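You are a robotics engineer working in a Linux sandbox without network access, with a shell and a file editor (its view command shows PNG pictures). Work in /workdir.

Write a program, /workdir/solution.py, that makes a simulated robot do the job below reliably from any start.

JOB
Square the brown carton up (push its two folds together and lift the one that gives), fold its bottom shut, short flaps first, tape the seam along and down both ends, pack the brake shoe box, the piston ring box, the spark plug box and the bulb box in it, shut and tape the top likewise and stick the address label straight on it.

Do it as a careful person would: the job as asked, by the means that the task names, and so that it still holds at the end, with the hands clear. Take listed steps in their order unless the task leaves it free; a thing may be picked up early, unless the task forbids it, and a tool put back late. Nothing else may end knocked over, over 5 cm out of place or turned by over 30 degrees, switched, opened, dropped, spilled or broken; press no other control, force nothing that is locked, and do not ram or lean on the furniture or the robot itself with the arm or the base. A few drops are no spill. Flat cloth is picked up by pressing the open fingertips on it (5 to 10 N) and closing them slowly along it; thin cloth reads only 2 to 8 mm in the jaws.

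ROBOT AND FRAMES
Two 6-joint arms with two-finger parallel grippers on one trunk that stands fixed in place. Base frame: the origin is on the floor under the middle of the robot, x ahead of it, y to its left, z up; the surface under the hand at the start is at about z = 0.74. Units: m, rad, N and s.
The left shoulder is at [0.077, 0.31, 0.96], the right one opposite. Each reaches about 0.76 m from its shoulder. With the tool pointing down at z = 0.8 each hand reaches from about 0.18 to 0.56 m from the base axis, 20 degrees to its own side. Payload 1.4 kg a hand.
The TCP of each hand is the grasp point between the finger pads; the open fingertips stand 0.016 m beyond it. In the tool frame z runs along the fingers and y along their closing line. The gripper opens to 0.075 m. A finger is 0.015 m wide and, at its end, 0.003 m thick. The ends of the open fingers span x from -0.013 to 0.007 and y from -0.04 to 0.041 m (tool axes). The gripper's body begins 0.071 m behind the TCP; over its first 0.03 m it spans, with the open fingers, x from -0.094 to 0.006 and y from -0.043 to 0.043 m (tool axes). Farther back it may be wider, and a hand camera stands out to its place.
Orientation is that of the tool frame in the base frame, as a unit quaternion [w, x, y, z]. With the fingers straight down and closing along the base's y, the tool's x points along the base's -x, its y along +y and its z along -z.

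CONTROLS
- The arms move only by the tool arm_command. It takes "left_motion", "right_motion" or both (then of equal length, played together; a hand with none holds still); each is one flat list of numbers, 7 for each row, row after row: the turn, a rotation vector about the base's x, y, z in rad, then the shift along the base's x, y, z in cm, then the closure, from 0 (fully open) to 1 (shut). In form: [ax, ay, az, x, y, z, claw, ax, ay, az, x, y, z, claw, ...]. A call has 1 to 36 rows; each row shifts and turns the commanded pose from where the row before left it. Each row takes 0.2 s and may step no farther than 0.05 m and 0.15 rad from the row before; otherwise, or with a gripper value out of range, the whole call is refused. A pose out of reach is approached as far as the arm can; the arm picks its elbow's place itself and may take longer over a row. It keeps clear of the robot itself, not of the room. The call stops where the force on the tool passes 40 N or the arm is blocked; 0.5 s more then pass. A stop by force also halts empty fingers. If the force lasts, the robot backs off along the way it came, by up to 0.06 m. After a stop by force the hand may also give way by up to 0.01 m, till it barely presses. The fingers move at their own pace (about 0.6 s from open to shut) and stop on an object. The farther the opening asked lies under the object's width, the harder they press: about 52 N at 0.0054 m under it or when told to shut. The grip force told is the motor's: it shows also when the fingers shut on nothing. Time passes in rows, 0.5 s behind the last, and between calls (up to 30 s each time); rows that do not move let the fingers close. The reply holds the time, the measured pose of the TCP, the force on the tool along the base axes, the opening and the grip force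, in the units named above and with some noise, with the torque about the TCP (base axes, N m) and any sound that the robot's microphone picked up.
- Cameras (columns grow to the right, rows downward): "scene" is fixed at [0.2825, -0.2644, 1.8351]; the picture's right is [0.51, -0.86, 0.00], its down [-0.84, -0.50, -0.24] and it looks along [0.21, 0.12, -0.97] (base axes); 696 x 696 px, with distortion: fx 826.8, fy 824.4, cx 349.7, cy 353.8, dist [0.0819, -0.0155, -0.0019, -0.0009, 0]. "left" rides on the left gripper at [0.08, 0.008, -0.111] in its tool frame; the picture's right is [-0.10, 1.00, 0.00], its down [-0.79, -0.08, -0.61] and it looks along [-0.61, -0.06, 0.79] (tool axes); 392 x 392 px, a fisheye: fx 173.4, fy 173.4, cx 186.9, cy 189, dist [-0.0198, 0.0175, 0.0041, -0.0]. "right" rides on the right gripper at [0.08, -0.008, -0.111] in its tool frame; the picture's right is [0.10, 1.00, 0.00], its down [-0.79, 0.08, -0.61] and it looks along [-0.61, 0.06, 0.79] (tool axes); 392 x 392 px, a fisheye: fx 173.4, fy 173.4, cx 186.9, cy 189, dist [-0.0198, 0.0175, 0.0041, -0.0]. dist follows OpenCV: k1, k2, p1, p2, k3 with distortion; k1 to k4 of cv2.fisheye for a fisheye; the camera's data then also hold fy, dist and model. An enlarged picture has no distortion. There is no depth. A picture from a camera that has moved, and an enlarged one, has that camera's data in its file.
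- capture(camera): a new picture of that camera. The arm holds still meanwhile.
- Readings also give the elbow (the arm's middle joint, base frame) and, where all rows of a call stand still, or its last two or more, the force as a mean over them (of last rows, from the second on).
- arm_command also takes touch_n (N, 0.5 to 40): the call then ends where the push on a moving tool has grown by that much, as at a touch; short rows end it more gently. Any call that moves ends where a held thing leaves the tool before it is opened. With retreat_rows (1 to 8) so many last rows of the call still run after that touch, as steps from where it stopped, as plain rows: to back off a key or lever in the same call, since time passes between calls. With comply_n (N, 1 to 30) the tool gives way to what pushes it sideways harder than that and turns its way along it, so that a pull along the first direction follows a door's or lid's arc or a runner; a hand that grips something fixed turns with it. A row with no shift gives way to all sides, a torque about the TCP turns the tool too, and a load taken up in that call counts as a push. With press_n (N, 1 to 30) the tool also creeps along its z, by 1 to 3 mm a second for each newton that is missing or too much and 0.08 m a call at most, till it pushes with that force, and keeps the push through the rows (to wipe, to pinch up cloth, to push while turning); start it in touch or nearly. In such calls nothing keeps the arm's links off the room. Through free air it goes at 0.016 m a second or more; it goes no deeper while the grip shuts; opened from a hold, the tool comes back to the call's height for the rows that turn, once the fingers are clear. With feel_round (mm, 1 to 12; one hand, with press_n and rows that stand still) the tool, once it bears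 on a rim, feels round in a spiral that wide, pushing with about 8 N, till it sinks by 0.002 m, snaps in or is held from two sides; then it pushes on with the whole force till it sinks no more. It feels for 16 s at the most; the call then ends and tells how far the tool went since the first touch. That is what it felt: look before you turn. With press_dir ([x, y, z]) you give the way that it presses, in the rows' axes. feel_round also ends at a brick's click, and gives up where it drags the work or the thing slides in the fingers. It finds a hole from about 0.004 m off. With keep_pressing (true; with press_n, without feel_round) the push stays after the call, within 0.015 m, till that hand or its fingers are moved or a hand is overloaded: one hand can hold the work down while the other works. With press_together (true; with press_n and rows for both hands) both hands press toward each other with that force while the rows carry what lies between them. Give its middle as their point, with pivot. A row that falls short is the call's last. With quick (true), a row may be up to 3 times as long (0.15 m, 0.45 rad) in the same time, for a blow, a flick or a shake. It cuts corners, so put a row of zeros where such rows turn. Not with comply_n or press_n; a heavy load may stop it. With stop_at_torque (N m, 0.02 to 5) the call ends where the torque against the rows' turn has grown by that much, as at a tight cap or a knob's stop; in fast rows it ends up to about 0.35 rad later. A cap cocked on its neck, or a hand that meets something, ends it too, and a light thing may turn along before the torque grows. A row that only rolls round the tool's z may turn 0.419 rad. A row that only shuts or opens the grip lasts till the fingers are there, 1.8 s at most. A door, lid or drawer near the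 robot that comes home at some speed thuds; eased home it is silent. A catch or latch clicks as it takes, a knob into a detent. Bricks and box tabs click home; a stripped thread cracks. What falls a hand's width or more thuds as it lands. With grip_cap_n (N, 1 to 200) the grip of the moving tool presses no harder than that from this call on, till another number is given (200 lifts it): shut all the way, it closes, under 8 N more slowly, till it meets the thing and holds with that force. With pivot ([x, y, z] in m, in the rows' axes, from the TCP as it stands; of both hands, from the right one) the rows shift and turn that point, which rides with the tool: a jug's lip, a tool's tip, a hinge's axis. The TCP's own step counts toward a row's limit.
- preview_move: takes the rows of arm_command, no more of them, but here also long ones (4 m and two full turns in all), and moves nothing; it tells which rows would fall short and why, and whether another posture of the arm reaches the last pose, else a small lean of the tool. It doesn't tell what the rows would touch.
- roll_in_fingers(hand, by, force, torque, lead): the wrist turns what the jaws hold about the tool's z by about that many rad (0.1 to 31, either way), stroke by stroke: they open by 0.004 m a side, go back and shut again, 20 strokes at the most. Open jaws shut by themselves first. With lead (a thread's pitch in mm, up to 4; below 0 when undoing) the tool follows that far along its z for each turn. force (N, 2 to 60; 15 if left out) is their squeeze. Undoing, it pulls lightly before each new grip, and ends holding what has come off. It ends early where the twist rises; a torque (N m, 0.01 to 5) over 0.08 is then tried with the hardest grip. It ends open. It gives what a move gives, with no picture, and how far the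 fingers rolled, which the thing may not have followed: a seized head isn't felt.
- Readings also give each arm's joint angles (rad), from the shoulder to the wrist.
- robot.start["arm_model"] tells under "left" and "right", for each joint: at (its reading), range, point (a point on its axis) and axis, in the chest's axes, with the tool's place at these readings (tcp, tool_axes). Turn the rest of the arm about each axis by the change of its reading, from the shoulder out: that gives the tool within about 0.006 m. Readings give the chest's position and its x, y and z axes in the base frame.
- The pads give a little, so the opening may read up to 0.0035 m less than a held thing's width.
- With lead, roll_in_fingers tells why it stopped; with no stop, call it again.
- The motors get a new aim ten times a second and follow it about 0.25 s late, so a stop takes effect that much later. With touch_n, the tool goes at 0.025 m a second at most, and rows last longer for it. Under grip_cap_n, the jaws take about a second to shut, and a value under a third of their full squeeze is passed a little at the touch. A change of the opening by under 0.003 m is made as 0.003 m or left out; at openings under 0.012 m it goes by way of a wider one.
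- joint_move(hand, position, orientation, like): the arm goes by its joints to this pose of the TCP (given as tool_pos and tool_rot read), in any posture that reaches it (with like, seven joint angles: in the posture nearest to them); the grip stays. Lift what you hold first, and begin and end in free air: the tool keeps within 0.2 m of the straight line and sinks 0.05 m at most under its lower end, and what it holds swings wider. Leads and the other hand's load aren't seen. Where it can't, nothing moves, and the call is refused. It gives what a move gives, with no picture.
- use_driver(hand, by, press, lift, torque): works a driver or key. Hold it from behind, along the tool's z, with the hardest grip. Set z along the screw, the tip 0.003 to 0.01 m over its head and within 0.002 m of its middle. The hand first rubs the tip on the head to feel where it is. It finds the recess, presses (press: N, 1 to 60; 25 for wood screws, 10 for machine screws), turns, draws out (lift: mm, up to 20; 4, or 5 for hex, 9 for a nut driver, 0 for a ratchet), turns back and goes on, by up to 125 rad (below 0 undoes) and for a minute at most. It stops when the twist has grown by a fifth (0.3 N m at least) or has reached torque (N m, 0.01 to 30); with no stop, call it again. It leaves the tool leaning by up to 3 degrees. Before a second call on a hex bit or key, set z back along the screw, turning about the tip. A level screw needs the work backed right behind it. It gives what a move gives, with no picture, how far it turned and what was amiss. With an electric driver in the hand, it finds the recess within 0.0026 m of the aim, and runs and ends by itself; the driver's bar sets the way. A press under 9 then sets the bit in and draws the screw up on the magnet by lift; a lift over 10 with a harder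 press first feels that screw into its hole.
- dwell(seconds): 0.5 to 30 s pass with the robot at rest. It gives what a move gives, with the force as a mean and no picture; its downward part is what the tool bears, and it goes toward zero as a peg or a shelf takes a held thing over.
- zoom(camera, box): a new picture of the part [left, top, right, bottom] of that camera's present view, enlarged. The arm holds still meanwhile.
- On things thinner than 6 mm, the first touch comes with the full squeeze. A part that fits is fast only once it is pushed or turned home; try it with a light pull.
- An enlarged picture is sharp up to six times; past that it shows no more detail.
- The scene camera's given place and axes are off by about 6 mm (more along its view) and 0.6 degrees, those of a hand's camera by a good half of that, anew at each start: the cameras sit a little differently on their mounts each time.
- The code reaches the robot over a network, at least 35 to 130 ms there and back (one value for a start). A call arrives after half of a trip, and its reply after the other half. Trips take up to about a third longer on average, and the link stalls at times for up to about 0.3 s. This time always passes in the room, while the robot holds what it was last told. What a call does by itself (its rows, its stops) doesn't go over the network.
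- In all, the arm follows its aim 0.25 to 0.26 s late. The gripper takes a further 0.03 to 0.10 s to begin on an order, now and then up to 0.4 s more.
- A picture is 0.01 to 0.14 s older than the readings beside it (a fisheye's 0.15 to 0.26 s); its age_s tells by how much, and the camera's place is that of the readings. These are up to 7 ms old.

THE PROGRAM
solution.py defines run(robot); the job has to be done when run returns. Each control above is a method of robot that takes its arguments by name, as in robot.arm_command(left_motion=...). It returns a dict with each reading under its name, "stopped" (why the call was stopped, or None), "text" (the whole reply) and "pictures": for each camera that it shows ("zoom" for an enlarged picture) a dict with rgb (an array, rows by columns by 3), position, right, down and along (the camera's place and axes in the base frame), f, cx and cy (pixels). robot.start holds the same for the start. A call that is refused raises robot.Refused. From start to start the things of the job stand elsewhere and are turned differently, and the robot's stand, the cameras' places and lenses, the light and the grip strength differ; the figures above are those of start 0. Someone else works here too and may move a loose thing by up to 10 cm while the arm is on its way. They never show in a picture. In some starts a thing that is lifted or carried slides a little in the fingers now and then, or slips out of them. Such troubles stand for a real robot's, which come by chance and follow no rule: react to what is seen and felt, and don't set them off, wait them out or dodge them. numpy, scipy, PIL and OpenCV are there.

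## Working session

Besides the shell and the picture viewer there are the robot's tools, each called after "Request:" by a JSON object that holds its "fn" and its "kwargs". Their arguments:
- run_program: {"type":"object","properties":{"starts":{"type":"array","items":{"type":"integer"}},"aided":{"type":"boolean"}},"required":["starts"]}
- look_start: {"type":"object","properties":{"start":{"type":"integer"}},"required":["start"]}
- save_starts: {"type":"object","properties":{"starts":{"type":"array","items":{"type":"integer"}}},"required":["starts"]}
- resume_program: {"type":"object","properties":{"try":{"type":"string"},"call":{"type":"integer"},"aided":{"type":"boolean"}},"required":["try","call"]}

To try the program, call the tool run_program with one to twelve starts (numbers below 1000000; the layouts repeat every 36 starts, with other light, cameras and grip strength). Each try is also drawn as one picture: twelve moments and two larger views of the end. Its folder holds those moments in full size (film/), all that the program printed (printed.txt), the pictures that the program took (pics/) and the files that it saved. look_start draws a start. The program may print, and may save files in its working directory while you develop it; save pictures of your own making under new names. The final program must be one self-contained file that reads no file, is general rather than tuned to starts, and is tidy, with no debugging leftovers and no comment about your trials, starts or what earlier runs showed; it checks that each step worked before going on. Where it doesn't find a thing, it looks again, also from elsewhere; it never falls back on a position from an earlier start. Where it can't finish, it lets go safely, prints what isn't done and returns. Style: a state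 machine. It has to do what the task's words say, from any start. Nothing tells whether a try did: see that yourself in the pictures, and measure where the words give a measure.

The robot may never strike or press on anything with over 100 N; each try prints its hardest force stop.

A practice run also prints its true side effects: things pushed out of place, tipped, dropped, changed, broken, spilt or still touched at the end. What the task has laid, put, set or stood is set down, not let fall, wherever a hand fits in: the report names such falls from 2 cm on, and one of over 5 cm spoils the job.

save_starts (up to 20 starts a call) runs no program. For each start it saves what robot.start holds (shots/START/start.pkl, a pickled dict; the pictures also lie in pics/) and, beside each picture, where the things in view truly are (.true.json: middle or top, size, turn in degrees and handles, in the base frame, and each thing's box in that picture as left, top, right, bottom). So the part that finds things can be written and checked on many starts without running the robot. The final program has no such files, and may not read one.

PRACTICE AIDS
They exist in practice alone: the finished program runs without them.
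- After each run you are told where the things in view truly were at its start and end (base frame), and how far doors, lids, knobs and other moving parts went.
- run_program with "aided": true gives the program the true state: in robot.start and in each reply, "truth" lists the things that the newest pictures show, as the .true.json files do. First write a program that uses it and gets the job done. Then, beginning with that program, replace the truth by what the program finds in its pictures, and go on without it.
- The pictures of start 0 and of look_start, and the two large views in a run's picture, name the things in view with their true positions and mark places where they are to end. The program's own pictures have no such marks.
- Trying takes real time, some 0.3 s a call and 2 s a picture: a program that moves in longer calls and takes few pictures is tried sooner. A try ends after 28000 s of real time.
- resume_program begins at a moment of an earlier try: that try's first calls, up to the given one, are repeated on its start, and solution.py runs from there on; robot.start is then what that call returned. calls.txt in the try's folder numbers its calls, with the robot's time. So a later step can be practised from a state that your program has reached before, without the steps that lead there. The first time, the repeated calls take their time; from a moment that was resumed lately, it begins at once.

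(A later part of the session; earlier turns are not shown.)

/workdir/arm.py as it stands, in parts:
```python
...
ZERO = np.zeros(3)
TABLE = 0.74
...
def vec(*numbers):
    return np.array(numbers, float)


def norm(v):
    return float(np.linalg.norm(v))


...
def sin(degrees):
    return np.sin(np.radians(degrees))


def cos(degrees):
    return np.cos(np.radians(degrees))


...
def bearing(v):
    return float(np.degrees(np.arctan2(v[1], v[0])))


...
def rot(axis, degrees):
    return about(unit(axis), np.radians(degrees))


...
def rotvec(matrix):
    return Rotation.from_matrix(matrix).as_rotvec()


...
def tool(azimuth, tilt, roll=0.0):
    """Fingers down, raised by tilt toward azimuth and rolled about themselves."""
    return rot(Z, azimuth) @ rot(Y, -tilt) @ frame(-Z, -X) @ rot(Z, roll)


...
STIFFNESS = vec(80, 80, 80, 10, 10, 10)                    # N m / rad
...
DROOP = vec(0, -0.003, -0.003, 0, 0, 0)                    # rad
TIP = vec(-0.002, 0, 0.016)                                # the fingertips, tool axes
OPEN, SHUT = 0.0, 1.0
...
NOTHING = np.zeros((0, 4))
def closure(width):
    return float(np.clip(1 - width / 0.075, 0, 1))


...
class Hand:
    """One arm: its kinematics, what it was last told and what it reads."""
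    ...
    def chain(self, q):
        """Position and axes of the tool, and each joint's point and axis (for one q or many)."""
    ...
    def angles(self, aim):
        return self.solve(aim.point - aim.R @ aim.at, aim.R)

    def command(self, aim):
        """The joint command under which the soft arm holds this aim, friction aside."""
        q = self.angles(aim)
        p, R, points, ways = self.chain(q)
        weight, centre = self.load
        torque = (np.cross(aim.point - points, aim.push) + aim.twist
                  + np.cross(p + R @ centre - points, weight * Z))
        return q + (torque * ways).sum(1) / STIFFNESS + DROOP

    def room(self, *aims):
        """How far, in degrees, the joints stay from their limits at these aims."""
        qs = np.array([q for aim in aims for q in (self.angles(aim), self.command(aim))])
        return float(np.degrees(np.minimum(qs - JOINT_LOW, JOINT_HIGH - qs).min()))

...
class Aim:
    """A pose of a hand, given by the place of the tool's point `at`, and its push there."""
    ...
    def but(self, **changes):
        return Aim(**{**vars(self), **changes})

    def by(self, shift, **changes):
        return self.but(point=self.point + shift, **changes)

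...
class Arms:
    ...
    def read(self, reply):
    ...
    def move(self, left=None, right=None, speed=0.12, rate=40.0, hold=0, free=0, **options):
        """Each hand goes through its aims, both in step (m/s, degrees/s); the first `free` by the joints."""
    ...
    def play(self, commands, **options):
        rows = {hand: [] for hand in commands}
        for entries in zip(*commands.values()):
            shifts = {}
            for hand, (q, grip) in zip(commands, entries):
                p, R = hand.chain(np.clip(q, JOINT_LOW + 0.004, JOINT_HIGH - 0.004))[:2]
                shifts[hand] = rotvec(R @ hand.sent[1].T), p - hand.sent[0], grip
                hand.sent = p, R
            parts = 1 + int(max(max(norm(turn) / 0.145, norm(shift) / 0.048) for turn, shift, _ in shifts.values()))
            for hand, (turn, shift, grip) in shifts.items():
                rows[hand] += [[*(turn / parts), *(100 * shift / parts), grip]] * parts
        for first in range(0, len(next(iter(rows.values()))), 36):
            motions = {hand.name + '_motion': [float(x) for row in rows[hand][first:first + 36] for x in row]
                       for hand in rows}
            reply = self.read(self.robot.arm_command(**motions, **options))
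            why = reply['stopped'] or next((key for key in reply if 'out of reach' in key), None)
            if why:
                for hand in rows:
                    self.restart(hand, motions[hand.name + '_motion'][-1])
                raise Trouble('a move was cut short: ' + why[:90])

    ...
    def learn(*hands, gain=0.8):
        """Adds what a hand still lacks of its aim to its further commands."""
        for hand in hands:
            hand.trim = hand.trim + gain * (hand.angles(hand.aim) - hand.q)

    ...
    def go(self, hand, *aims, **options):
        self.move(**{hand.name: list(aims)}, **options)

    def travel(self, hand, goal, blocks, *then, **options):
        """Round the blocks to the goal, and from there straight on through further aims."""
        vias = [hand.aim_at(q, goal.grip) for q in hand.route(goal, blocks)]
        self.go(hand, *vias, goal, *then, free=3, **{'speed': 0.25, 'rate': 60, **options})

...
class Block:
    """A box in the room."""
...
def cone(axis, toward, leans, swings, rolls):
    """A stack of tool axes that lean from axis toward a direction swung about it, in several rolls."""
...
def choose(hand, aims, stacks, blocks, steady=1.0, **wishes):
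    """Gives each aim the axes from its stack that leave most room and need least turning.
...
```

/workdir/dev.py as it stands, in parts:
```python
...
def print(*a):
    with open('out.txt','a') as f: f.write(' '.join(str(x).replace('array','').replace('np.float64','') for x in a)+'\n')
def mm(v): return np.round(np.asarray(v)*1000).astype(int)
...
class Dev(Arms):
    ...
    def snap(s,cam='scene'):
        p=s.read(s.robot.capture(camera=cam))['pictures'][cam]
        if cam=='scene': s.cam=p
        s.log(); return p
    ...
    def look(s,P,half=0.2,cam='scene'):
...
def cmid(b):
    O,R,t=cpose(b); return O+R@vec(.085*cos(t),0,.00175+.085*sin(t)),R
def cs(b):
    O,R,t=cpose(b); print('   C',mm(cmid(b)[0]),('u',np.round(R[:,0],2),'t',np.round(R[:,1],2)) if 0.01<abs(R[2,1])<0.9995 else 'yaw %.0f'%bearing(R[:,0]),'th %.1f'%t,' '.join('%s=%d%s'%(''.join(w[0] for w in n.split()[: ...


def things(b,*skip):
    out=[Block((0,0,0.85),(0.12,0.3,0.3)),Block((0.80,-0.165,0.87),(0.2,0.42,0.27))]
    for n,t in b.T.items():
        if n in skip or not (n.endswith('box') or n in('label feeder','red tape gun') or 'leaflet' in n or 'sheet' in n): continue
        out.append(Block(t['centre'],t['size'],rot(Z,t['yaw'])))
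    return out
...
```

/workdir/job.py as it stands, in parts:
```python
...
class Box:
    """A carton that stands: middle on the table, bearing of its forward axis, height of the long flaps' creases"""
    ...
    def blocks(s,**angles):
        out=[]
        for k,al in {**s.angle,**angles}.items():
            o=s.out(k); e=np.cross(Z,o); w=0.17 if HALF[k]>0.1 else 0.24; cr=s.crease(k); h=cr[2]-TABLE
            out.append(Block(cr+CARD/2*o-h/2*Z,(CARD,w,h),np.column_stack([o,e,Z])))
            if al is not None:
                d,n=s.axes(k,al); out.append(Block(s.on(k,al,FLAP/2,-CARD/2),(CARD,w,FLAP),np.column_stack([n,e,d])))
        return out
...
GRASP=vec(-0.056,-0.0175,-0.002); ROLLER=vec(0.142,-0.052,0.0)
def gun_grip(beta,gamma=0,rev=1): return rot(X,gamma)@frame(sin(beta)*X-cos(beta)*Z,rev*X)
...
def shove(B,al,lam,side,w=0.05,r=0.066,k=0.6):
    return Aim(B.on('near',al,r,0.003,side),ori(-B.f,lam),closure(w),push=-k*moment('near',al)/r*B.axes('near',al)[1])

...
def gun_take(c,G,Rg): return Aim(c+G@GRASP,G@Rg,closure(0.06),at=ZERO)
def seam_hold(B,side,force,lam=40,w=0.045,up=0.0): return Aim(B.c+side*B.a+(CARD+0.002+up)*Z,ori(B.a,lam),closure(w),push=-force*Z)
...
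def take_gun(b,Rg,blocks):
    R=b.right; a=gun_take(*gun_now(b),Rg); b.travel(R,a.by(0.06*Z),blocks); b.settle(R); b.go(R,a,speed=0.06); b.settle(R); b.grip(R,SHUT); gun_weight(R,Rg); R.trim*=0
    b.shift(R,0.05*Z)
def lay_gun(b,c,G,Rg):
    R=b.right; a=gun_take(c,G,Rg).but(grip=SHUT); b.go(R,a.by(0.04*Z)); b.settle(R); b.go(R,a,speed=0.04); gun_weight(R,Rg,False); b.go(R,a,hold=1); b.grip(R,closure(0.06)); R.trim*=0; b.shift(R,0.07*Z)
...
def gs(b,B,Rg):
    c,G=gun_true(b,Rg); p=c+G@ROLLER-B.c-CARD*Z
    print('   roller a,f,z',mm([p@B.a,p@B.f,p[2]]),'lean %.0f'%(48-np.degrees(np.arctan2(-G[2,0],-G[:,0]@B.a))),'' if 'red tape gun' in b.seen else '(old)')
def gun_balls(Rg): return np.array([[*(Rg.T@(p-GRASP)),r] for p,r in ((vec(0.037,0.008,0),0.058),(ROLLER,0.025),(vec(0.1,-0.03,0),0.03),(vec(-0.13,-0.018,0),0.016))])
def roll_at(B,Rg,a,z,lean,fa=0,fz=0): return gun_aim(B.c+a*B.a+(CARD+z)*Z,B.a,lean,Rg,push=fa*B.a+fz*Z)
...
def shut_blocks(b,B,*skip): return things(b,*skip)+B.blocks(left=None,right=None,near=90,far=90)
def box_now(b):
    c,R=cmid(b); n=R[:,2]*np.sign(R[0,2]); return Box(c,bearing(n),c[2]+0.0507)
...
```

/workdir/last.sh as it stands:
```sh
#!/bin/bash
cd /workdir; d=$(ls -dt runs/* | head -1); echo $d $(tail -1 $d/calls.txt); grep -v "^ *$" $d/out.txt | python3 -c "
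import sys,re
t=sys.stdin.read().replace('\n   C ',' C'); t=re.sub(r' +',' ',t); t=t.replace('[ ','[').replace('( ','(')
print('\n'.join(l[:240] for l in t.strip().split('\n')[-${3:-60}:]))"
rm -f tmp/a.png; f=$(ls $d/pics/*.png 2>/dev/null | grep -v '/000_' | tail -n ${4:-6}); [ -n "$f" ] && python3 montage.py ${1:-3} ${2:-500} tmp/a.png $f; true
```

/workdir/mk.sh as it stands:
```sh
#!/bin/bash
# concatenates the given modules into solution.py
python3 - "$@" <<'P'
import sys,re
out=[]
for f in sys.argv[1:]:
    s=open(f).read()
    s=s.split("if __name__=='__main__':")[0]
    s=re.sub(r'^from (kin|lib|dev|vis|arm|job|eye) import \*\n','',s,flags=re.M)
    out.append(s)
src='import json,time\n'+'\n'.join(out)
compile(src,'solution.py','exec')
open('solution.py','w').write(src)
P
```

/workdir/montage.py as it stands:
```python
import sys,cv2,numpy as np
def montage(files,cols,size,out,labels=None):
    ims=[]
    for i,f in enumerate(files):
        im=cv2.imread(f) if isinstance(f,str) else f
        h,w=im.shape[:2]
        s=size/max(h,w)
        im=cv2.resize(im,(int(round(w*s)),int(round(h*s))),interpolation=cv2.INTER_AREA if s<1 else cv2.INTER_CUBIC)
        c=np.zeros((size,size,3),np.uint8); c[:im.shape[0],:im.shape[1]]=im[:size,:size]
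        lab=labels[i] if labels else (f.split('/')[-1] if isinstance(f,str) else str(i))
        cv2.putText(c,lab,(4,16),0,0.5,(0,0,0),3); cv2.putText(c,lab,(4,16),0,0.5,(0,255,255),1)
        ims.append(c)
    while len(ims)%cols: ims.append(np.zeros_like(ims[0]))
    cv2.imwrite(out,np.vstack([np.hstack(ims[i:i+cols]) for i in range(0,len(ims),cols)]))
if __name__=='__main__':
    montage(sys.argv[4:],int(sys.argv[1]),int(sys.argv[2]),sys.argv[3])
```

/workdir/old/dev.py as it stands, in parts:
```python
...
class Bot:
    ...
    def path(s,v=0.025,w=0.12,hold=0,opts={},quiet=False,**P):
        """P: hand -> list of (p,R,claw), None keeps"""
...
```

Request:
{"fn": "resume_program", "kwargs": {"try": "049_start20", "call": 183, "aided": true}}

```text
start 20: the program ran to its end; ended at 570 s after 34 calls; force stops 0; side effects: none; picture: runs/050_start20/film.png
truly, at the start (base frame, m): brown carton middle [0.45, -0.165, 0.742], turned -90.0 degrees; brake shoe box middle [0.313, 0.063, 0.758], turned -77.0 degrees; brown carton inside top [0.405, -0.165, 0.828], turned -90.0 degrees; piston ring box middle [0.407, 0.212, 0.75], turned 168.0 degrees; spark plug box middle [0.509, 0.239, 0.752], turned 155.0 degrees; bulb box middle [0.638, -0.043, 0.759], turned 2.0 degrees; address label middle [0.635, 0.15, 0.815], turned -90.0 degrees; brown carton front bottom flap middle [0.356, -0.165, 0.742], turned to 0.0 degrees (shut 90.0, open 0.0); brown carton left bottom flap middle [0.36, -0.13, 0.749], turned to 0.0 degrees (shut 90.0, open 0.0); brown carton left wall middle [0.45, -0.13, 0.749], turned to 2.0 degrees (shut 90.0, open 0.0); brown carton back bottom flap middle [0.356, -0.335, 0.752], turned to 0.0 degrees (shut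 90.0, open 0.0); brown carton back wall middle [0.45, -0.335, 0.752], turned to 178.0 degrees (shut 90.0, open 0.0); brown carton left top flap middle [0.54, -0.13, 0.749], turned to 0.0 degrees (shut 90.0, open 0.0); brown carton front top flap middle [0.544, -0.165, 0.742], turned to 0.0 degrees (shut 90.0, open 0.0); brown carton back top flap middle [0.544, -0.335, 0.752], turned to 0.0 degrees (shut 90.0, open 0.0); label feeder middle [0.661, 0.15, 0.777], turned -90.0 degrees
truly, at the end (base frame, m): brown carton middle [0.419, -0.017, 0.876], turned 107.0 degrees; brake shoe box middle [0.296, 0.137, 0.758], turned -75.0 degrees; brown carton inside top [0.336, -0.042, 0.921], turned 107.0 degrees; piston ring box middle [0.407, 0.212, 0.75], turned 168.0 degrees; spark plug box middle [0.509, 0.239, 0.752], turned 155.0 degrees; bulb box middle [0.638, -0.043, 0.759], turned 2.0 degrees; address label middle [0.635, 0.15, 0.815], turned -90.0 degrees; red tape gun middle [0.402, -0.481, 0.769], turned 43.0 degrees; brown carton right wall middle [0.3, 0.078, 0.876], turned to 88.1 degrees (shut 90.0, open 0.0); brown carton right bottom flap middle [0.311, 0.036, 0.923], turned to 89.8 degrees (shut 90.0, open 0.0); brown carton left wall middle [0.369, -0.156, 0.876], turned to 88.1 degrees (shut 90.0, open 0.0); brown carton left top flap middle [0.369, -0.156, 0.787], turned to 0.5 degrees (shut 90.0, open 0.0); brown carton right top flap middle [0.3, 0.077, 0.787], turned to 1.4 degrees (shut 90.0, open 0.0); brown carton left bottom flap middle [0.358, -0.114, 0.923], turned to 89.8 degrees (shut 90.0, open 0.0); brown carton front bottom flap middle [0.377, -0.029, 0.927], turned to 90.1 degrees (shut 90.0, open 0.0); brown carton back bottom flap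 middle [0.292, -0.049, 0.927], turned to 89.7 degrees (shut 90.0, open 0.0)
truly, parts that move: brown carton front bottom flap turns from 90 (shut) to 0 (open) degrees: 0 at the start, 0 to 90.3 on the way, 90.1 at the end; brown carton left bottom flap turns from 90 (shut) to 0 (open) degrees: 0 at the start, 0 to 90 on the way, 89.8 at the end; brown carton left wall turns from 90 (shut) to 0 (open) degrees: 2 at the start, 2 to 88.1 on the way, 88.1 at the end; brown carton back bottom flap turns from 90 (shut) to 0 (open) degrees: 0 at the start, 0 to 90.2 on the way, 89.7 at the end; brown carton back wall turns from 90 (shut) to 0 (open) degrees: 178 at the start, 91.9 to 178 on the way, 91.9 at the end; brown carton left top flap turns from 90 (shut) to 0 (open) degrees: 0 at the start, 0 to 0.5 on the way, 0.5 at the end; brown carton front top flap turns from 90 (shut) to 0 (open) degrees: 0 at the start, 0 to 0 on the way, 0 at the end; brown carton back top flap turns from 90 (shut) to 0 (open) degrees: 0 at the start, 0 to 0.6 on the way, 0.3 at the end
```

```bash
cd /workdir; ./last.sh 2 550 40 2
```

```text
runs/050_start20 217 569.9 s zoom
resumed 049_start20 175 dt -0.10 d 0.012
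 STOP a move was cut short: stopped in row 27 (left hand): the arm was blocked (hand on something outside); the comman
 roller a,f,z [-138 2 -54] lean -57 
 roller a,f,z [-75 -18 -57] lean -67 
 roller a,f,z [-61 -25 -41] lean -69 
 roller a,f,z [-61 -25 -27] lean -69 
 roller a,f,z [-59 -25 -11] lean -70 
 roller a,f,z [-52 -28 10] lean -71 
 roller a,f,z [-126 -7 14] lean -49 
 roller a,f,z [-92 2 33] lean -34 
 roller a,f,z [-101 -7 6] lean -33 
 roller a,f,z [-94 -38 -24] lean -35 
 roller a,f,z [-64 -43 -31] lean -27 
 roller a,f,z [-65 -50 -32] lean -18 
 roller a,f,z [-18 -48 -32] lean -17 C[331 -37 877] yaw 107 th 88.1 bb=89 fb=90 lb=89 rb=89 C[335 -39 876] yaw 106 th 88.1 bb=89 fb=90 lb=89? rb=89
```

View /workdir/tmp/a.png

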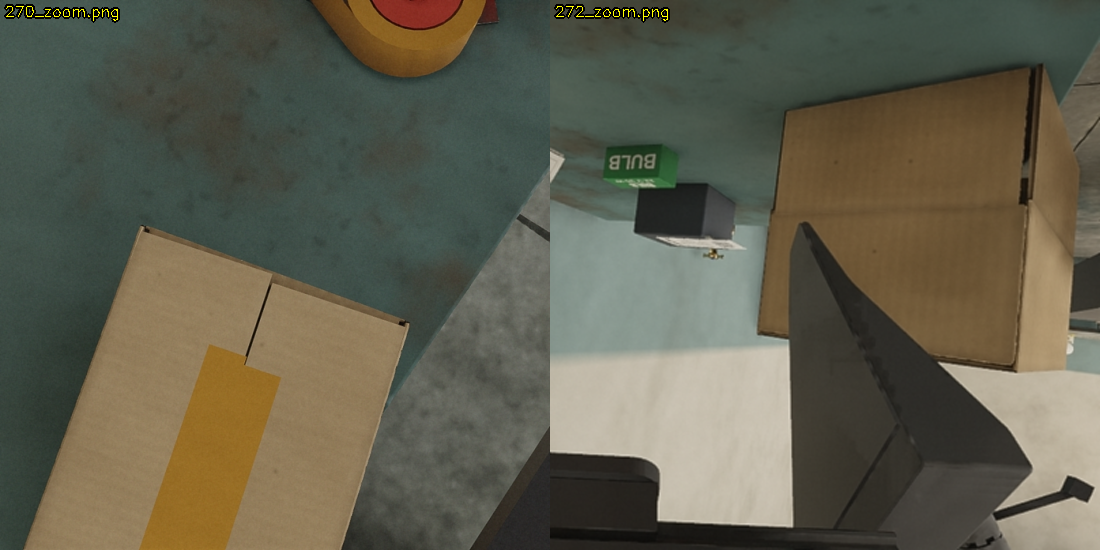

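```bash
cd /workdir; sed -n 182,187p runs/050_start20/calls.txt | cut -c1-300; grep -h "STOP" runs/*/out.txt | cut -c1-170 | sort | uniq -c | sort -rn | head -12
cat > tmp/t.py <<'E'
import sys; sys.path.insert(0,'/workdir')
from job import *
import builtins; P=builtins.print
L,R=Hand('left'),Hand('right'); L.other,R.other=R,L
B=Box((0.372,-0.148),20,0.927)
for lam in (30,40,50):
  for F in (8,14,16,18):
    a=seam_hold(B,0.055,F,lam); p0,R0=L.chain(L.angles(a))[:2]; p1,R1=L.chain(L.command(a))[:2]
    P(lam,F,mm(p1-p0),round(norm(p1-p0)*1000),np.degrees(norm(rotvec(R1@R0.T))).round(1))
a=shove(B,90,35,0.015,r=0.06).but(push=-18*Z);p0,R0=R.chain(R.angles(a))[:2]; p1,R1=R.chain(R.command(a))[:2];P(mm(p1-p0),np.degrees(norm(rotvec(R1@R0.T))).round(1))
E
python3 tmp/t.py
```

```text
182 496.8 s arm_command
183 496.9 s capture
184 504.2 s arm_command
185 508.0 s arm_command
186 509.0 s arm_command
187 510.6 s arm_command
      4   STOP a move was cut short: stopped in row 3 (left hand): the force on the tool passed its limit at 40 N (the readings
      4   STOP a move was cut short: left hand out of reach, approached as far as the arm can
      3   STOP a move was cut short: right hand out of reach, approached as far as the arm can
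      1   STOP stopped in row 4 (left hand): the force on the tool passed its limit at 40 N (the readings 
      1   STOP stopped in row 3 (right hand): the arm was blocked; the commanded pose is now the measured 
      1   STOP a move was cut short: stopped in row 9 (left hand): the force on the tool passed its limit at 42 N (the readings
      1   STOP a move was cut short: stopped in row 9 (left hand): the force on the tool passed its limit at 41 N (the readings
      1   STOP a move was cut short: stopped in row 7 (left hand): the force on the tool passed its limit at 44 N (the readings
      1   STOP a move was cut short: stopped in row 7 (left hand): the force on the tool passed its limit at 43 N (the readings
      1   STOP a move was cut short: stopped in row 7 (left hand): the force on the tool passed its limit at 41 N (the readings
      1   STOP a move was cut short: stopped in row 7 (left hand): the force on the tool passed its limit at 40 N (the readings
      1   STOP a move was cut short: stopped in row 5 (left hand): the force on the tool passed its limit at 47 N (the readings
30 8 [-14  21 -34] 43 8.3
30 14 [-27  40 -58] 75 14.9
30 16 [-31  46 -65] 86 17.0
30 18 [-36  52 -72] 96 19.2
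40 8 [-19  28 -41] 53 10.3
40 14 [-36  51 -69] 93 18.3
40 16 [-42  60 -77] 106 21.0
40 18 [-48  68 -85] 119 23.6
50 8 [-23  31 -50] 63 12.0
50 14 [-43  59 -82] 110 21.3
50 16 [-51  69 -91] 125 24.4
50 18 [ -58   79 -100] 140 27.5
[-68 -30 -53] 19.8
```

```bash
cd /workdir; python3 - <<'E'
s=open('arm.py').read()
s=s.replace("""        return q + (torque * ways).sum(1) / STIFFNESS + DROOP
""","""        give = (torque * ways).sum(1) / STIFFNESS
        return q + give * min(1, MOST_GIVE / (norm(self.chain(q + give)[0] - p) + 1e-9)) + DROOP
""")
s=s.replace("""TIP = vec(""","""MOST_GIVE = 0.098                                          # a command farther off counts as blocked
TIP = vec(""")
s=s.replace("why[:90]","why[:110]")
open('arm.py','w').write(s)
E
cat > exp.py <<'E'
from job import *
@guard
def run(b):
    B=box_now(b); L,R=b.hands; Rg=gun_grip(18,-5); bl=shut_blocks(b,B,'red tape gun'); b.quiet=True
    H=seam_hold(B,0.075,15,35)
    b.travel(L,H.by(0.03*Z,push=ZERO),bl,H.but(push=ZERO),H,speed=0.1)
    take_gun(b,Rg,bl); R.carried=gun_balls(Rg)
    A=lambda a,z,*r,**k: roll_at(B,Rg,a+0.012,z+0.004,*r,**k).by(0.0*B.f)
    b.travel(R,A(-0.18,-0.055,-60),bl); b.learn(R); b.go(R,A(-0.145,-0.055,-60),speed=0.05); gs(b,B,Rg); R.trim*=0
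    for z in (-0.055,-0.04,-0.025,-0.01,0.0):
        b.move(H.but(push=H.push-3.5*B.a),A(-0.135,z,-60,fa=6.5),speed=0.04); gs(b,B,Rg)
    cs(b); b.move(H,A(-0.145,0.0,-60))
    for x in [A(-0.145,0.03,-50),A(-0.112,0.03,-40),A(-0.112,0.012,-40)]+[A(a,0.012,-40,fz=-7) for a in (-0.112,-0.08,-0.04,0.005)]:
        b.go(R,x,speed=0.04,rate=20); gs(b,B,Rg)
    cs(b); b.go(R,A(0.005,0.012,-40),A(0.005,0.06,-40),A(-0.2,0.06,-40))
    G=rot(Z,42); c=vec(0.37,-0.53,0.767)-G@GRASP
    b.travel(R,gun_take(c,G,Rg).by(0.1*Z,grip=SHUT),bl); R.carried=NOTHING; lay_gun(b,c,G,Rg)
    b.go(L,L.aim.by(0.05*Z,push=ZERO)); b.travel(L,Aim(vec(0.3,0.25,1.0),tool(0,30),OPEN),bl); cs(b); b.look(B.c,0.17)
    b.travel(R,Aim(B.c-0.25*B.a+0.03*Z-0.05*B.f,tool(60,20),OPEN),bl); b.look(B.c-0.12*B.a-0.03*Z,0.12,'right')
E
./mk.sh arm.py dev.py job.py exp.py
```

```text
(no output)
```

Request:
{"fn": "resume_program", "kwargs": {"try": "049_start20", "call": 183, "aided": true}}

```text
start 20: the program ran to its end; ended at 571 s after 35 calls; force stops 0; side effects: none; picture: runs/051_start20/film.png
truly, at the start (base frame, m): brown carton middle [0.45, -0.165, 0.742], turned -90.0 degrees; brake shoe box middle [0.313, 0.063, 0.758], turned -77.0 degrees; brown carton inside top [0.405, -0.165, 0.828], turned -90.0 degrees; piston ring box middle [0.407, 0.212, 0.75], turned 168.0 degrees; spark plug box middle [0.509, 0.239, 0.752], turned 155.0 degrees; bulb box middle [0.638, -0.043, 0.759], turned 2.0 degrees; address label middle [0.635, 0.15, 0.815], turned -90.0 degrees; brown carton front bottom flap middle [0.356, -0.165, 0.742], turned to 0.0 degrees (shut 90.0, open 0.0); brown carton left bottom flap middle [0.36, -0.13, 0.749], turned to 0.0 degrees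 (shut 90.0, open 0.0); brown carton left wall middle [0.45, -0.13, 0.749], turned to 2.0 degrees (shut 90.0, open 0.0); brown carton back bottom flap middle [0.356, -0.335, 0.752], turned to 0.0 degrees (shut 90.0, open 0.0); brown carton back wall middle [0.45, -0.335, 0.752], turned to 178.0 degrees (shut 90.0, open 0.0); brown carton left top flap middle [0.54, -0.13, 0.749], turned to 0.0 degrees (shut 90.0, open 0.0); brown carton front top flap middle [0.544, -0.165, 0.742], turned to 0.0 degrees (shut 90.0, open 0.0); brown carton back top flap middle [0.544, -0.335, 0.752], turned to 0.0 degrees (shut 90.0, open 0.0); label feeder middle [0.661, 0.15, 0.777], turned -90.0 degrees
truly, at the end (base frame, m): brown carton middle [0.453, -0.118, 0.876], turned 111.0 degrees; brake shoe box middle [0.313, 0.063, 0.758], turned -77.0 degrees; brown carton inside top [0.372, -0.149, 0.921], turned 111.0 degrees; piston ring box middle [0.407, 0.212, 0.75], turned 168.0 degrees; spark plug box middle [0.509, 0.239, 0.752], turned 155.0 degrees; bulb box middle [0.638, -0.043, 0.759], turned 2.0 degrees; address label middle [0.635, 0.15, 0.815], turned -90.0 degrees; brown carton left wall middle [0.414, -0.261, 0.876], turned to 88.1 degrees (shut 90.0, open 0.0); brown carton left bottom flap middle [0.4, -0.22, 0.923], turned to 90.0 degrees (shut 90.0, open 0.0); red tape gun middle [0.405, -0.48, 0.769], turned 44.0 degrees; brown carton left top flap middle [0.414, -0.26, 0.787], turned to 0.5 degrees (shut 90.0, open 0.0); brown carton back bottom flap middle [0.329, -0.16, 0.927], turned to 90.3 degrees (shut 90.0, open 0.0); brown carton back wall middle [0.289, -0.175, 0.876], turned to 91.9 degrees (shut 90.0, open 0.0); brown carton front bottom flap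 middle [0.413, -0.134, 0.927], turned to 90.3 degrees (shut 90.0, open 0.0); brown carton right wall middle [0.328, -0.033, 0.876], turned to 88.1 degrees (shut 90.0, open 0.0); brown carton back top flap middle [0.29, -0.175, 0.783], turned to 1.3 degrees (shut 90.0, open 0.0)
truly, parts that move: brown carton front bottom flap turns from 90 (shut) to 0 (open) degrees: 0 at the start, 0 to 90.3 on the way, 90.3 at the end; brown carton left bottom flap turns from 90 (shut) to 0 (open) degrees: 0 at the start, 0 to 90 on the way, 90 at the end; brown carton left wall turns from 90 (shut) to 0 (open) degrees: 2 at the start, 2 to 88.1 on the way, 88.1 at the end; brown carton back bottom flap turns from 90 (shut) to 0 (open) degrees: 0 at the start, 0 to 90.3 on the way, 90.3 at the end; brown carton back wall turns from 90 (shut) to 0 (open) degrees: 178 at the start, 91.9 to 178 on the way, 91.9 at the end; brown carton left top flap turns from 90 (shut) to 0 (open) degrees: 0 at the start, 0 to 0.5 on the way, 0.5 at the end; brown carton front top flap turns from 90 (shut) to 0 (open) degrees: 0 at the start, 0 to 1.1 on the way, 0.3 at the end; brown carton back top flap turns from 90 (shut) to 0 (open) degrees: 0 at the start, 0 to 1.3 on the way, 1.3 at the end
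```

```bash
cd /workdir; ./last.sh 2 500 40 2
```

```text
runs/051_start20 218 570.8 s zoom
resumed 049_start20 175 dt -0.10 d 0.012
 roller a,f,z [-137 -1 -56] lean -58 
 roller a,f,z [-133 -3 -59] lean -57 
 note ['heard: rip']
 roller a,f,z [-133 -3 -48] lean -57 
 roller a,f,z [-133 -3 -35] lean -57 
 note ['heard: rip']
 roller a,f,z [-133 -3 -20] lean -57 
 roller a,f,z [-133 -3 -11] lean -57 C[371 -148 876] yaw 110 th 88.1 bb=90 fb=90 lb=90 rb=90 
 roller a,f,z [-140 -2 29] lean -47 
 roller a,f,z [-104 0 39] lean -37 
 roller a,f,z [-105 -8 12] lean -38 
 note ['heard: rip']
 roller a,f,z [-106 -10 10] lean -38 
 note ['heard: rip']
 roller a,f,z [-84 -7 10] lean -36 
 note ['heard: rip']
 roller a,f,z [-43 -7 10] lean -36 
 note ['heard: rip, rip']
 roller a,f,z [-1 -7 9] lean -35 C[371 -148 876] yaw 111 th 88.1 bb=90 fb=90 lb=90 rb=90 
 note ['heard: snap'] C[371 -147 876] yaw 111 th 88.1 bb=90 fb=90 lb=90 rb=90
```

View /workdir/tmp/a.png

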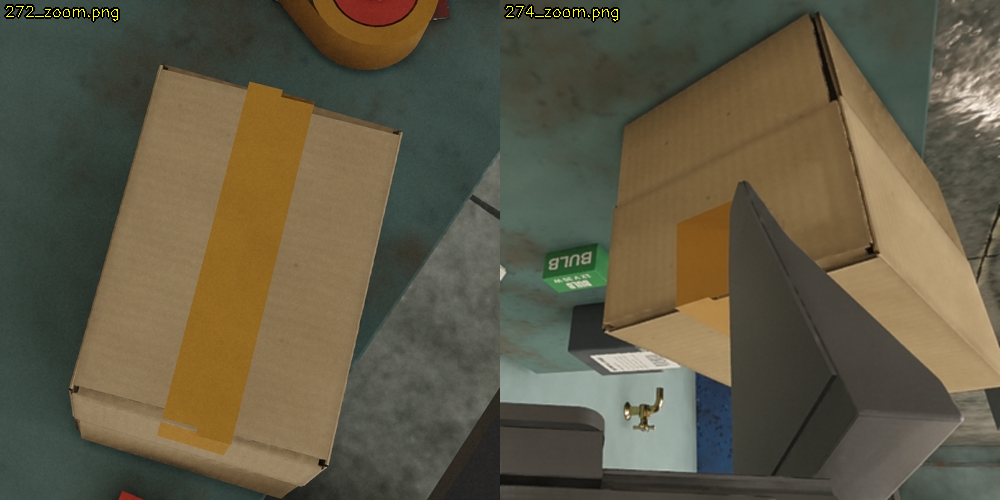

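```bash
cd /workdir; cat >> job.py <<'E'
def flip_plan(L,R,B,xy,way,psi0,w=0.06):
    """aims of both hands that roll the shut box over about its long axis"""
    B2=Box(xy,bearing(B.f),0); c0=B.c-0.0507*Z; lefts=[];rights=[];stacks=[];blocks=[]
    path=[(0,0),(0,0.01),(20,0.012),(45,0.012),(70,0.012),(90,0.02),(110,0.025),(135,0.015),(160,0.012),(180,0.01),(180,0)]
    for phi,up in path:
        T=rot(B.a,way*phi); low=max(0.0885*abs(sin(phi))+d*cos(phi) for d in (0.1367,-0.0542))
        c=c0+phi/180*(B2.c-B.c); c[2]=TABLE+low+up
        y=rot(B.a,psi0+way*phi)@B.f; base=np.column_stack([np.cross(y,-B.a),y,-B.a])
        stacks.append(rot(y,np.arange(-60,61,10))@base)
        lefts.append(Aim(c+0.137*B.a,None,closure(w))); rights.append(Aim(c-0.137*B.a,None,SHUT))
        blocks.append([Block(c-0.041*T@Z,(0.177,0.247,0.191),T@B.R)])
    l,m=choose(L,lefts,stacks,blocks,gap=0.008,steady=0.3)
    return l,m,rights,blocks
E
cat > tmp/t.py <<'E'
import sys; sys.path.insert(0,'/workdir')
from job import *
import builtins; P=builtins.print
L,R=Hand('left'),Hand('right'); L.other,R.other=R,L
R.q=R.angles(Aim(vec(0.3,-0.6,1),tool(-30,30)));R.width=0;L.q=L.angles(Aim(vec(0.3,0.6,1),tool(30,30)));L.width=0
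for xy in ((0.37,-0.13),(0.42,-0.13),(0.4,-0.06)):
  for yaw in (0,10,20):
    B=Box(xy,yaw,0.927); res=[]
    for way in (1,-1):
      for psi in range(0,360,15):
        l,m,r,bl=flip_plan(L,R,B,xy,way,psi); res.append((round(m,2),round(min(L.room(a) for a in l)),way,psi))
    res.sort(reverse=True)
    rr,mr=choose(R,r,cone(B.a,-Z,(30,45,60),range(-90,91,30),range(0,360,30)),bl,gap=0.008)
    P(xy,yaw,res[:4],'right %.2f'%mr,rr[0].R[:,2].round(1),rr[5].R[:,2].round(1),rr[-1].R[:,2].round(1))
E
python3 tmp/t.py | sed 's/np.float64//g'
```

```text
(0.37, -0.13) 0 [((0.33), 5, -1, 135), ((0.16), 2, -1, 150), ((0.11), 3, -1, 120), ((0.09), 0, 1, 240)] right 1.65 [ 0.4  0.7 -0.6] [ 0.4  0.7 -0.6] [ 0.4  0.7 -0.6]
(0.37, -0.13) 10 [((0.12), 1, -1, 120), ((0.07), 0, -1, 60), ((-0.05), -2, -1, 135), ((-0.19), -5, 1, 315)] right 1.65 [ 0.2  0.8 -0.6] [ 0.2  0.8 -0.6] [ 0.2  0.8 -0.6]
(0.37, -0.13) 20 [((-0.01), -2, -1, 120), ((-0.05), -1, -1, 105), ((-0.23), -2, -1, 75), ((-0.36), -8, 1, 285)] right 1.27 [ 0.1  0.8 -0.6] [ 0.1  0.8 -0.6] [ 0.1  0.8 -0.6]
(0.42, -0.13) 0 [((0.53), 9, -1, 135), ((0.45), 7, -1, 120), ((0.39), 6, 1, 315), ((0.31), 5, 1, 330)] right 1.65 [ 0.4  0.7 -0.6] [ 0.4  0.7 -0.6] [ 0.4  0.7 -0.6]
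(0.42, -0.13) 10 [((0.19), 2, -1, 120), ((0.07), 0, -1, 135), ((0.06), 0, 1, 315), ((0.01), -1, 1, 240)] right 1.65 [ 0.2  0.8 -0.6] [ 0.2  0.8 -0.6] [ 0.2  0.8 -0.6]
(0.42, -0.13) 20 [((0.15), 1, -1, 120), ((0.12), 1, 1, 255), ((-0.01), -1, -1, 105), ((-0.31), -7, 1, 285)] right 1.57 [ 0.5  0.7 -0.4] [ 0.5  0.7 -0.4] [ 0.5  0.7 -0.4]
(0.4, -0.06) 0 [((0.29), 4, 1, 45), ((0.29), 4, 1, 30), ((0.22), 3, 1, 15), ((0.13), 1, -1, 195)] right 1.56 [ 0.   0.7 -0.7] [ 0.   0.7 -0.7] [ 0.   0.7 -0.7]
(0.4, -0.06) 10 [((0.26), 3, -1, 135), ((0.18), 2, 1, 240), ((-0.02), -2, -1, 150), ((-0.08), -3, 1, 60)] right 1.65 [ 0.2  0.8 -0.6] [ 0.2  0.8 -0.6] [ 0.2  0.8 -0.6]
(0.4, -0.06) 20 [((-0.03), -2, 1, 240), ((-0.08), -3, -1, 135), ((-0.14), -4, -1, 120), ((-0.18), 1, -1, 60)] right 1.65 [ 0.1  0.8 -0.6] [ 0.1  0.8 -0.6] [ 0.1  0.8 -0.6]
```

```bash
cd /workdir; python3 - <<'E'
s=open('job.py').read()
s=s.replace("def flip_plan(L,R,B,xy,way,psi0,w=0.06):","def flip_plan(L,R,B,xy,way,psi0,start,w=0.06):")
s=s.replace("path=[(0,0),(0,0.01),(20,0.012),(45,0.012),(70,0.012),(90,0.02),(110,0.025),(135,0.015),(160,0.012),(180,0.01),(180,0)]","path=[(start+p,u) for p,u in ((0,0),(0,0.01),(22,0.01),(45,0.01),(68,0.01),(90,0.01),(90,0))]")
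s=s.replace("c=c0+phi/180*(B2.c-B.c)","c=c0+(phi-start)/90*(B2.c-B.c)").replace("y=rot(B.a,psi0+way*phi)","y=rot(B.a,psi0+way*(phi-start))")
open('job.py','w').write(s)
E
cat > tmp/t.py <<'E'
import sys; sys.path.insert(0,'/workdir')
from job import *
import builtins; P=builtins.print
L,R=Hand('left'),Hand('right'); L.other,R.other=R,L
R.q=R.angles(Aim(vec(0.3,-0.6,1),tool(-30,30)));R.width=0;L.q=L.angles(Aim(vec(0.3,0.6,1),tool(30,30)));L.width=0
for xy in ((0.37,-0.13),(0.42,-0.13)):
  for yaw in (10,20):
   for way in (1,-1):
    for start in (0,90):
      B=Box(xy,yaw,0.927); res=[]
      for psi in range(0,360,15):
        l,m,r,bl=flip_plan(L,R,B,xy,way,psi,start); res.append((round(m,2),round(min(L.room(a) for a in l)),psi,[round(np.degrees(np.arccos(-a.R[:,2]@B.a))) for a in l[::3]]))
      res.sort(reverse=True)
      P(xy,yaw,way,start,res[:2])
E
python3 tmp/t.py | sed 's/np.float64//g'
```

```text
(0.37, -0.13) 10 1 0 [((1.18), 21, 315, [40, 30, 30]), ((1.05), 23, 300, [50, 30, 30])]
(0.37, -0.13) 10 1 90 [((1.15), 21, 315, [40, 30, 30]), ((0.76), 13, 330, [40, 30, 30])]
(0.37, -0.13) 10 -1 0 [((1.11), 20, 45, [20, 20, 40]), ((1.0), 21, 30, [20, 20, 50])]
(0.37, -0.13) 10 -1 90 [((1.07), 19, 45, [20, 20, 40]), ((0.8), 14, 60, [20, 20, 40])]
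(0.37, -0.13) 20 1 0 [((1.32), 24, 315, [40, 30, 30]), ((1.07), 29, 300, [50, 40, 40])]
(0.37, -0.13) 20 1 90 [((1.16), 21, 315, [40, 30, 30]), ((1.11), 20, 330, [40, 30, 30])]
(0.37, -0.13) 20 -1 0 [((1.21), 22, 45, [30, 30, 40]), ((1.11), 20, 60, [30, 30, 40])]
(0.37, -0.13) 20 -1 90 [((1.11), 20, 60, [30, 30, 40]), ((1.11), 20, 45, [30, 30, 40])]
(0.42, -0.13) 10 1 0 [((1.34), 24, 300, [40, 20, 20]), ((1.13), 20, 315, [20, 10, 10])]
(0.42, -0.13) 10 1 90 [((1.0), 18, 315, [30, 20, 20]), ((0.71), 12, 330, [30, 20, 20])]
(0.42, -0.13) 10 -1 0 [((1.01), 24, 30, [20, 20, 50]), ((1.01), 18, 45, [20, 20, 40])]
(0.42, -0.13) 10 -1 90 [((1.01), 18, 45, [20, 20, 40]), ((0.98), 17, 60, [10, 10, 30])]
(0.42, -0.13) 20 1 0 [((1.46), 26, 315, [40, 30, 30]), ((1.42), 26, 300, [40, 30, 30])]
(0.42, -0.13) 20 1 90 [((1.46), 26, 315, [40, 30, 30]), ((1.25), 22, 330, [30, 20, 20])]
(0.42, -0.13) 20 -1 0 [((1.54), 28, 45, [20, 20, 40]), ((1.25), 22, 60, [20, 20, 30])]
(0.42, -0.13) 20 -1 90 [((1.4), 25, 45, [20, 20, 40]), ((1.25), 22, 60, [20, 20, 30])]
```

```bash
cd /workdir; cat > exp.py <<'E'
from job import *
@guard
def run(b):
    B=box_now(b); L,R=b.hands
    for start,xy in ((0,(0.40,-0.13)),(90,(0.38,-0.13))):
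        c,Rc=cmid(b); B=Box(c,bearing(B.f),0.927); b.quiet=True
        l,m,r,bl=flip_plan(L,R,B,xy,1,315,start); r,mr=choose(R,r,cone(B.a,-Z,(30,45,60),range(-90,91,30),range(0,360,30)),bl,gap=0.008); print(m,mr)
        b.travel(L,l[0].by(0.02*B.a),things(b)+bl[0]); b.travel(R,r[0].by(-0.02*B.a),things(b)+bl[0]); b.learn(L,R); b.quiet=False
        ll=[a.by(-0.011*B.a,push=-9*B.a+0.5*Z) for a in l]; rr=[a.by(0.011*B.a,push=9*B.a+0.5*Z) for a in r]
        b.move(ll[0].but(push=ZERO),rr[0].but(push=ZERO),speed=0.04); b.move(ll[0],rr[0]); cs(b)
        for i in range(1,7): b.move(ll[i],rr[i],speed=0.05,rate=25); cs(b)
        b.move([ll[-1].but(push=ZERO),l[-1].by(0.02*B.a)],[rr[-1].but(push=ZERO),r[-1].by(-0.02*B.a)],speed=0.05); cs(b); L.trim*=0; R.trim*=0; b.snap()
E
./mk.sh arm.py dev.py job.py exp.py
```

```text
(no output)
```

Request:
{"fn": "resume_program", "kwargs": {"try": "051_start20", "call": 218, "aided": true}}

```text
start 20: the program ran to its end; ended at 616 s after 24 calls; force stops 0; side effects: spares gun is still touched; spares brake shoes is still touched; picture: runs/052_start20/film.png
truly, at the start (base frame, m): brown carton middle [0.45, -0.165, 0.742], turned -90.0 degrees; brake shoe box middle [0.313, 0.063, 0.758], turned -77.0 degrees; brown carton inside top [0.405, -0.165, 0.828], turned -90.0 degrees; piston ring box middle [0.407, 0.212, 0.75], turned 168.0 degrees; spark plug box middle [0.509, 0.239, 0.752], turned 155.0 degrees; bulb box middle [0.638, -0.043, 0.759], turned 2.0 degrees; address label middle [0.635, 0.15, 0.815], turned -90.0 degrees; brown carton front bottom flap middle [0.356, -0.165, 0.742], turned to 0.0 degrees (shut 90.0, open 0.0); brown carton left bottom flap middle [0.36, -0.13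, 0.749], turned to 0.0 degrees (shut 90.0, open 0.0); brown carton left wall middle [0.45, -0.13, 0.749], turned to 2.0 degrees (shut 90.0, open 0.0); brown carton back bottom flap middle [0.356, -0.335, 0.752], turned to 0.0 degrees (shut 90.0, open 0.0); brown carton back wall middle [0.45, -0.335, 0.752], turned to 178.0 degrees (shut 90.0, open 0.0); brown carton left top flap middle [0.54, -0.13, 0.749], turned to 0.0 degrees (shut 90.0, open 0.0); brown carton front top flap middle [0.544, -0.165, 0.742], turned to 0.0 degrees (shut 90.0, open 0.0); brown carton back top flap middle [0.544, -0.335, 0.752], turned to 0.0 degrees (shut 90.0, open 0.0); label feeder middle [0.661, 0.15, 0.777], turned -90.0 degrees
truly, at the end (base frame, m): brown carton middle [0.376, -0.081, 0.863], turned -167.0 degrees; brake shoe box middle [0.307, 0.089, 0.758], turned -76.0 degrees; brown carton inside top [0.282, -0.057, 0.866], turned -167.0 degrees; piston ring box middle [0.407, 0.212, 0.75], turned 168.0 degrees; spark plug box middle [0.509, 0.239, 0.752], turned 155.0 degrees; bulb box middle [0.638, -0.043, 0.759], turned 2.0 degrees; address label middle [0.635, 0.15, 0.815], turned -90.0 degrees; brown carton front bottom flap middle [0.323, -0.041, 0.865], turned to 90.2 degrees (shut 90.0, open 0.0); brown carton right bottom flap middle [0.278, -0.055, 0.785], turned to 89.9 degrees (shut 90.0, open 0.0); brown carton front top flap middle [0.396, -0.173, 0.863], turned to 0.4 degrees (shut 90.0, open 0.0); brown carton back bottom flap middle [0.238, -0.06, 0.862], turned to 90.1 degrees (shut 90.0, open 0.0); brown carton right wall middle [0.288, -0.101, 0.742], turned to 88.1 degrees (shut 90.0, open 0.0); brown carton left bottom flap middle [0.285, -0.054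, 0.942], turned to 89.9 degrees (shut 90.0, open 0.0); brown carton right top flap middle [0.307, -0.189, 0.743], turned to 1.3 degrees (shut 90.0, open 0.0); brown carton back wall middle [0.207, -0.119, 0.864], turned to 91.9 degrees (shut 90.0, open 0.0); red tape gun middle [0.409, -0.5, 0.769], turned 41.0 degrees
truly, parts that move: brown carton front bottom flap turns from 90 (shut) to 0 (open) degrees: 0 at the start, 0 to 90.3 on the way, 90.2 at the end; brown carton left bottom flap turns from 90 (shut) to 0 (open) degrees: 0 at the start, 0 to 90 on the way, 89.9 at the end; brown carton left wall turns from 90 (shut) to 0 (open) degrees: 2 at the start, 2 to 88.1 on the way, 88.1 at the end; brown carton back bottom flap turns from 90 (shut) to 0 (open) degrees: 0 at the start, 0 to 90.3 on the way, 90.1 at the end; brown carton back wall turns from 90 (shut) to 0 (open) degrees: 178 at the start, 91.9 to 178 on the way, 91.9 at the end; brown carton left top flap turns from 90 (shut) to 0 (open) degrees: 0 at the start, 0 to 0.5 on the way, 0.5 at the end; brown carton front top flap turns from 90 (shut) to 0 (open) degrees: 0 at the start, 0 to 3.2 on the way, 0.4 at the end; brown carton back top flap turns from 90 (shut) to 0 (open) degrees: 0 at the start, -0.8 to 1.3 on the way, -0.8 at the end
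```

```bash
cd /workdir; ./last.sh 2 450 40 2
```

```text
runs/052_start20 242 616.2 s capture
resumed 051_start20 209 dt -0.10 d 0.009
1.5280024817075546 1.65
#212 | l [328 -22 874] e[2 7 -3] r[1 0 1] F[-1 5 1] w60.1 | r [419 -269 876] e[3 -5 -1] r[0 -1 -1] F[4 -4 0]
#213 | l [328 -23 875] e[1 6 -2] r[0 0 1] F[-4 13 0] w60.1 | r [417 -265 877] e[2 -1 0] r[0 0 -1] F[7 -12 -1] C[372 -145 877] yaw 110 th 88.1 bb=90 fb=90 lb=90 rb=90 
#214 | l [330 -26 891] e[4 3 5] r[-1 -1 2] F[-2 12 -3] w60.1 | r [422 -266 890] e[6 -2 3] r[0 -2 -1] F[4 -10 -2] C[369 -149 877] yaw 112 th 88.1 bb=90 fb=90 lb=90 rb=90 
#215 | l [333 -30 918] e[-1 -6 8] r[-1 -2 -1] F[-5 8 -4] w60.1 | r [429 -263 913] e[6 -2 3] r[0 -2 -1] F[3 -9 -2] C[370 -148 876] yaw 119 th 88.1 bb=90 fb=90 lb=90 rb=90 
#216 | l [353 -45 951] e[12 -25 41] r[-6 -7 -2] F[-4 3 0] w60.1 | r [419 -229 923] e[-12 27 14] r[5 2 2] F[-1 1 1] C[343 -121 880] ('u', ([-0.47, 0.88, -0.06]), 't', ([0.05, -0.04, -1. ])) th 88.1 bb=90 fb=90 lb=90 rb=90 
#217 | l [372 -38 925] e[24 -22 41] r[-6 -10 -1] F[-3 2 1] w60.1 | r [415 -226 892] e[-22 26 9] r[6 5 2] F[0 -2 1] C[314 -116 877] ('u', ([-0.27, 0.96, -0.03]), 't', ([0.04, -0.02, -1. ])) th 88.1 bb=90 fb=90 lb=90 rb=90 rt=3 
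#218 | l [381 -46 915] e[25 -34 76] r[-10 -14 -4] F[-4 0 12] w60.5 | r [425 -225 847] e[-19 23 8] r[5 4 1] F[0 -5 2] C[319 -116 877] ('u', ([-0.27, 0.96, -0.02]), 't', ([0.03, -0.02, -1. ])) th 88.1 bb=90 fb=90 ft=3 lb=90 rb=90 rt=1 
#219 | l [380 -47 914] e[25 -34 86] r[-12 -14 -5] F[-2 0 16] w60.8 | r [426 -225 836] e[-19 23 8] r[5 4 1] F[1 -5 2] C[319 -116 877] ('u', ([-0.27, 0.96, -0.03]), 't', ([0.03, -0.02, -1. ])) th 88.1 bb=90 fb=90 ft=3 lb=90 rb=90 rt=2 
#220 | l [369 -8 916] e[25 -25 88] r[-11 -11 -4] F[2 -5 21] w60.8 | r [456 -275 832] e[0 2 3] r[0 0 0] F[-4 2 2] C[312 -87 897] ('u', ([-0.26, 0.94, -0.22]), 't', ([0.08, -0.21, -0.98])) th 88.1 bb=90 fb=90 ft=3 lb=90 rb=90 rt=2 
0.479874531306495 1.65
 STOP a move was cut short: left hand out of reach, approached as far as the arm can
#224 | l [270 33 831] e[3 2 2] r[-2 2 0] F[0 3 3] w59.8 | r [359 -206 828] e[3 -1 -1] r[0 -1 0] F[3 -2 -2]
#225 | l [271 -5 862] e[4 -37 34] r[-11 -1 -3] F[1 2 0] w60.1 | r [345 -189 837] e[-11 16 8] r[3 3 1] F[2 -2 -2] C[271 -70 864] ('u', ([-0.04, 0.01, -1. ]), 't', ([0.31, -0.95, -0.02])) th 88.1 bb=90 fb=90 lb=90 rb=90 
#226 | l [272 -11 888] e[5 -42 50] r[-14 -2 -4] F[0 2 -2] w60.1 | r [343 -188 847] e[-14 17 9] r[4 4 1] F[0 -1 -2] C[271 -76 865] ('u', ([-0.04, 0.01, -1. ]), 't', ([0.34, -0.94, -0.03])) th 88.1 bb=90 fb=90 lb=90 rb=90 
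#227 | l [301 -21 913] e[18 -42 61] r[-14 -6 -3] F[-1 0 -3] w60.1 | r [358 -196 861] e[-15 19 9] r[4 4 1] F[-2 3 1] C[279 -90 865] ('u', ([-0.04, 0.01, -1. ]), 't', ([0.36, -0.93, -0.03])) th 88.1 bb=90 fb=90 lb=90 rb=90 rt=1 
#228 | l [330 -24 904] e[28 -34 53] r[-11 -8 -1] F[-3 3 0] w60.1 | r [376 -206 862] e[-15 20 11] r[5 4 1] F[-2 3 1] C[286 -96 864] ('u', ([-0.04, 0.01, -1. ]), 't', ([0.29, -0.96, -0.02])) th 88.1 bb=90 fb=90 lb=89 rb=89 
#229 | l [350 -25 870] e[31 -23 37] r[-8 -8 0] F[-4 2 0] w60.1 | r [393 -216 844] e[-15 21 11] r[5 4 1] F[-3 2 1] C[289 -98 864] yaw -180 th 88.1 bb=90 fb=90 lb=89 rb=89 
#230 | l [361 -29 828] e[26 -17 24] r[-5 -7 0] F[-5 1 1] w60.1 | r [410 -225 814] e[-15 23 10] r[5 4 1] F[-3 3 2] C[292 -100 863] yaw -167 th 88.1 bb=90 fb=90 lb=89 rb=89 
#231 | l [359 -29 820] e[24 -17 25] r[-5 -6 0] F[-3 0 2] w60.1 | r [408 -225 804] e[-17 23 10] r[5 4 1] F[-3 3 2] C[292 -100 864] yaw -169 th 88.1 bb=90 fb=90 lb=89 rb=89 
#232 | l [327 19 795] e[3 3 1] r[-1 1 2] F[3 -2 -3] w60.1 | r [441 -275 800] e[5 1 6] r[1 -1 -1] F[-4 5 3] C[292 -100 863] yaw -169 th 88.1 bb=90 fb=90 lb=89 rb=89
```

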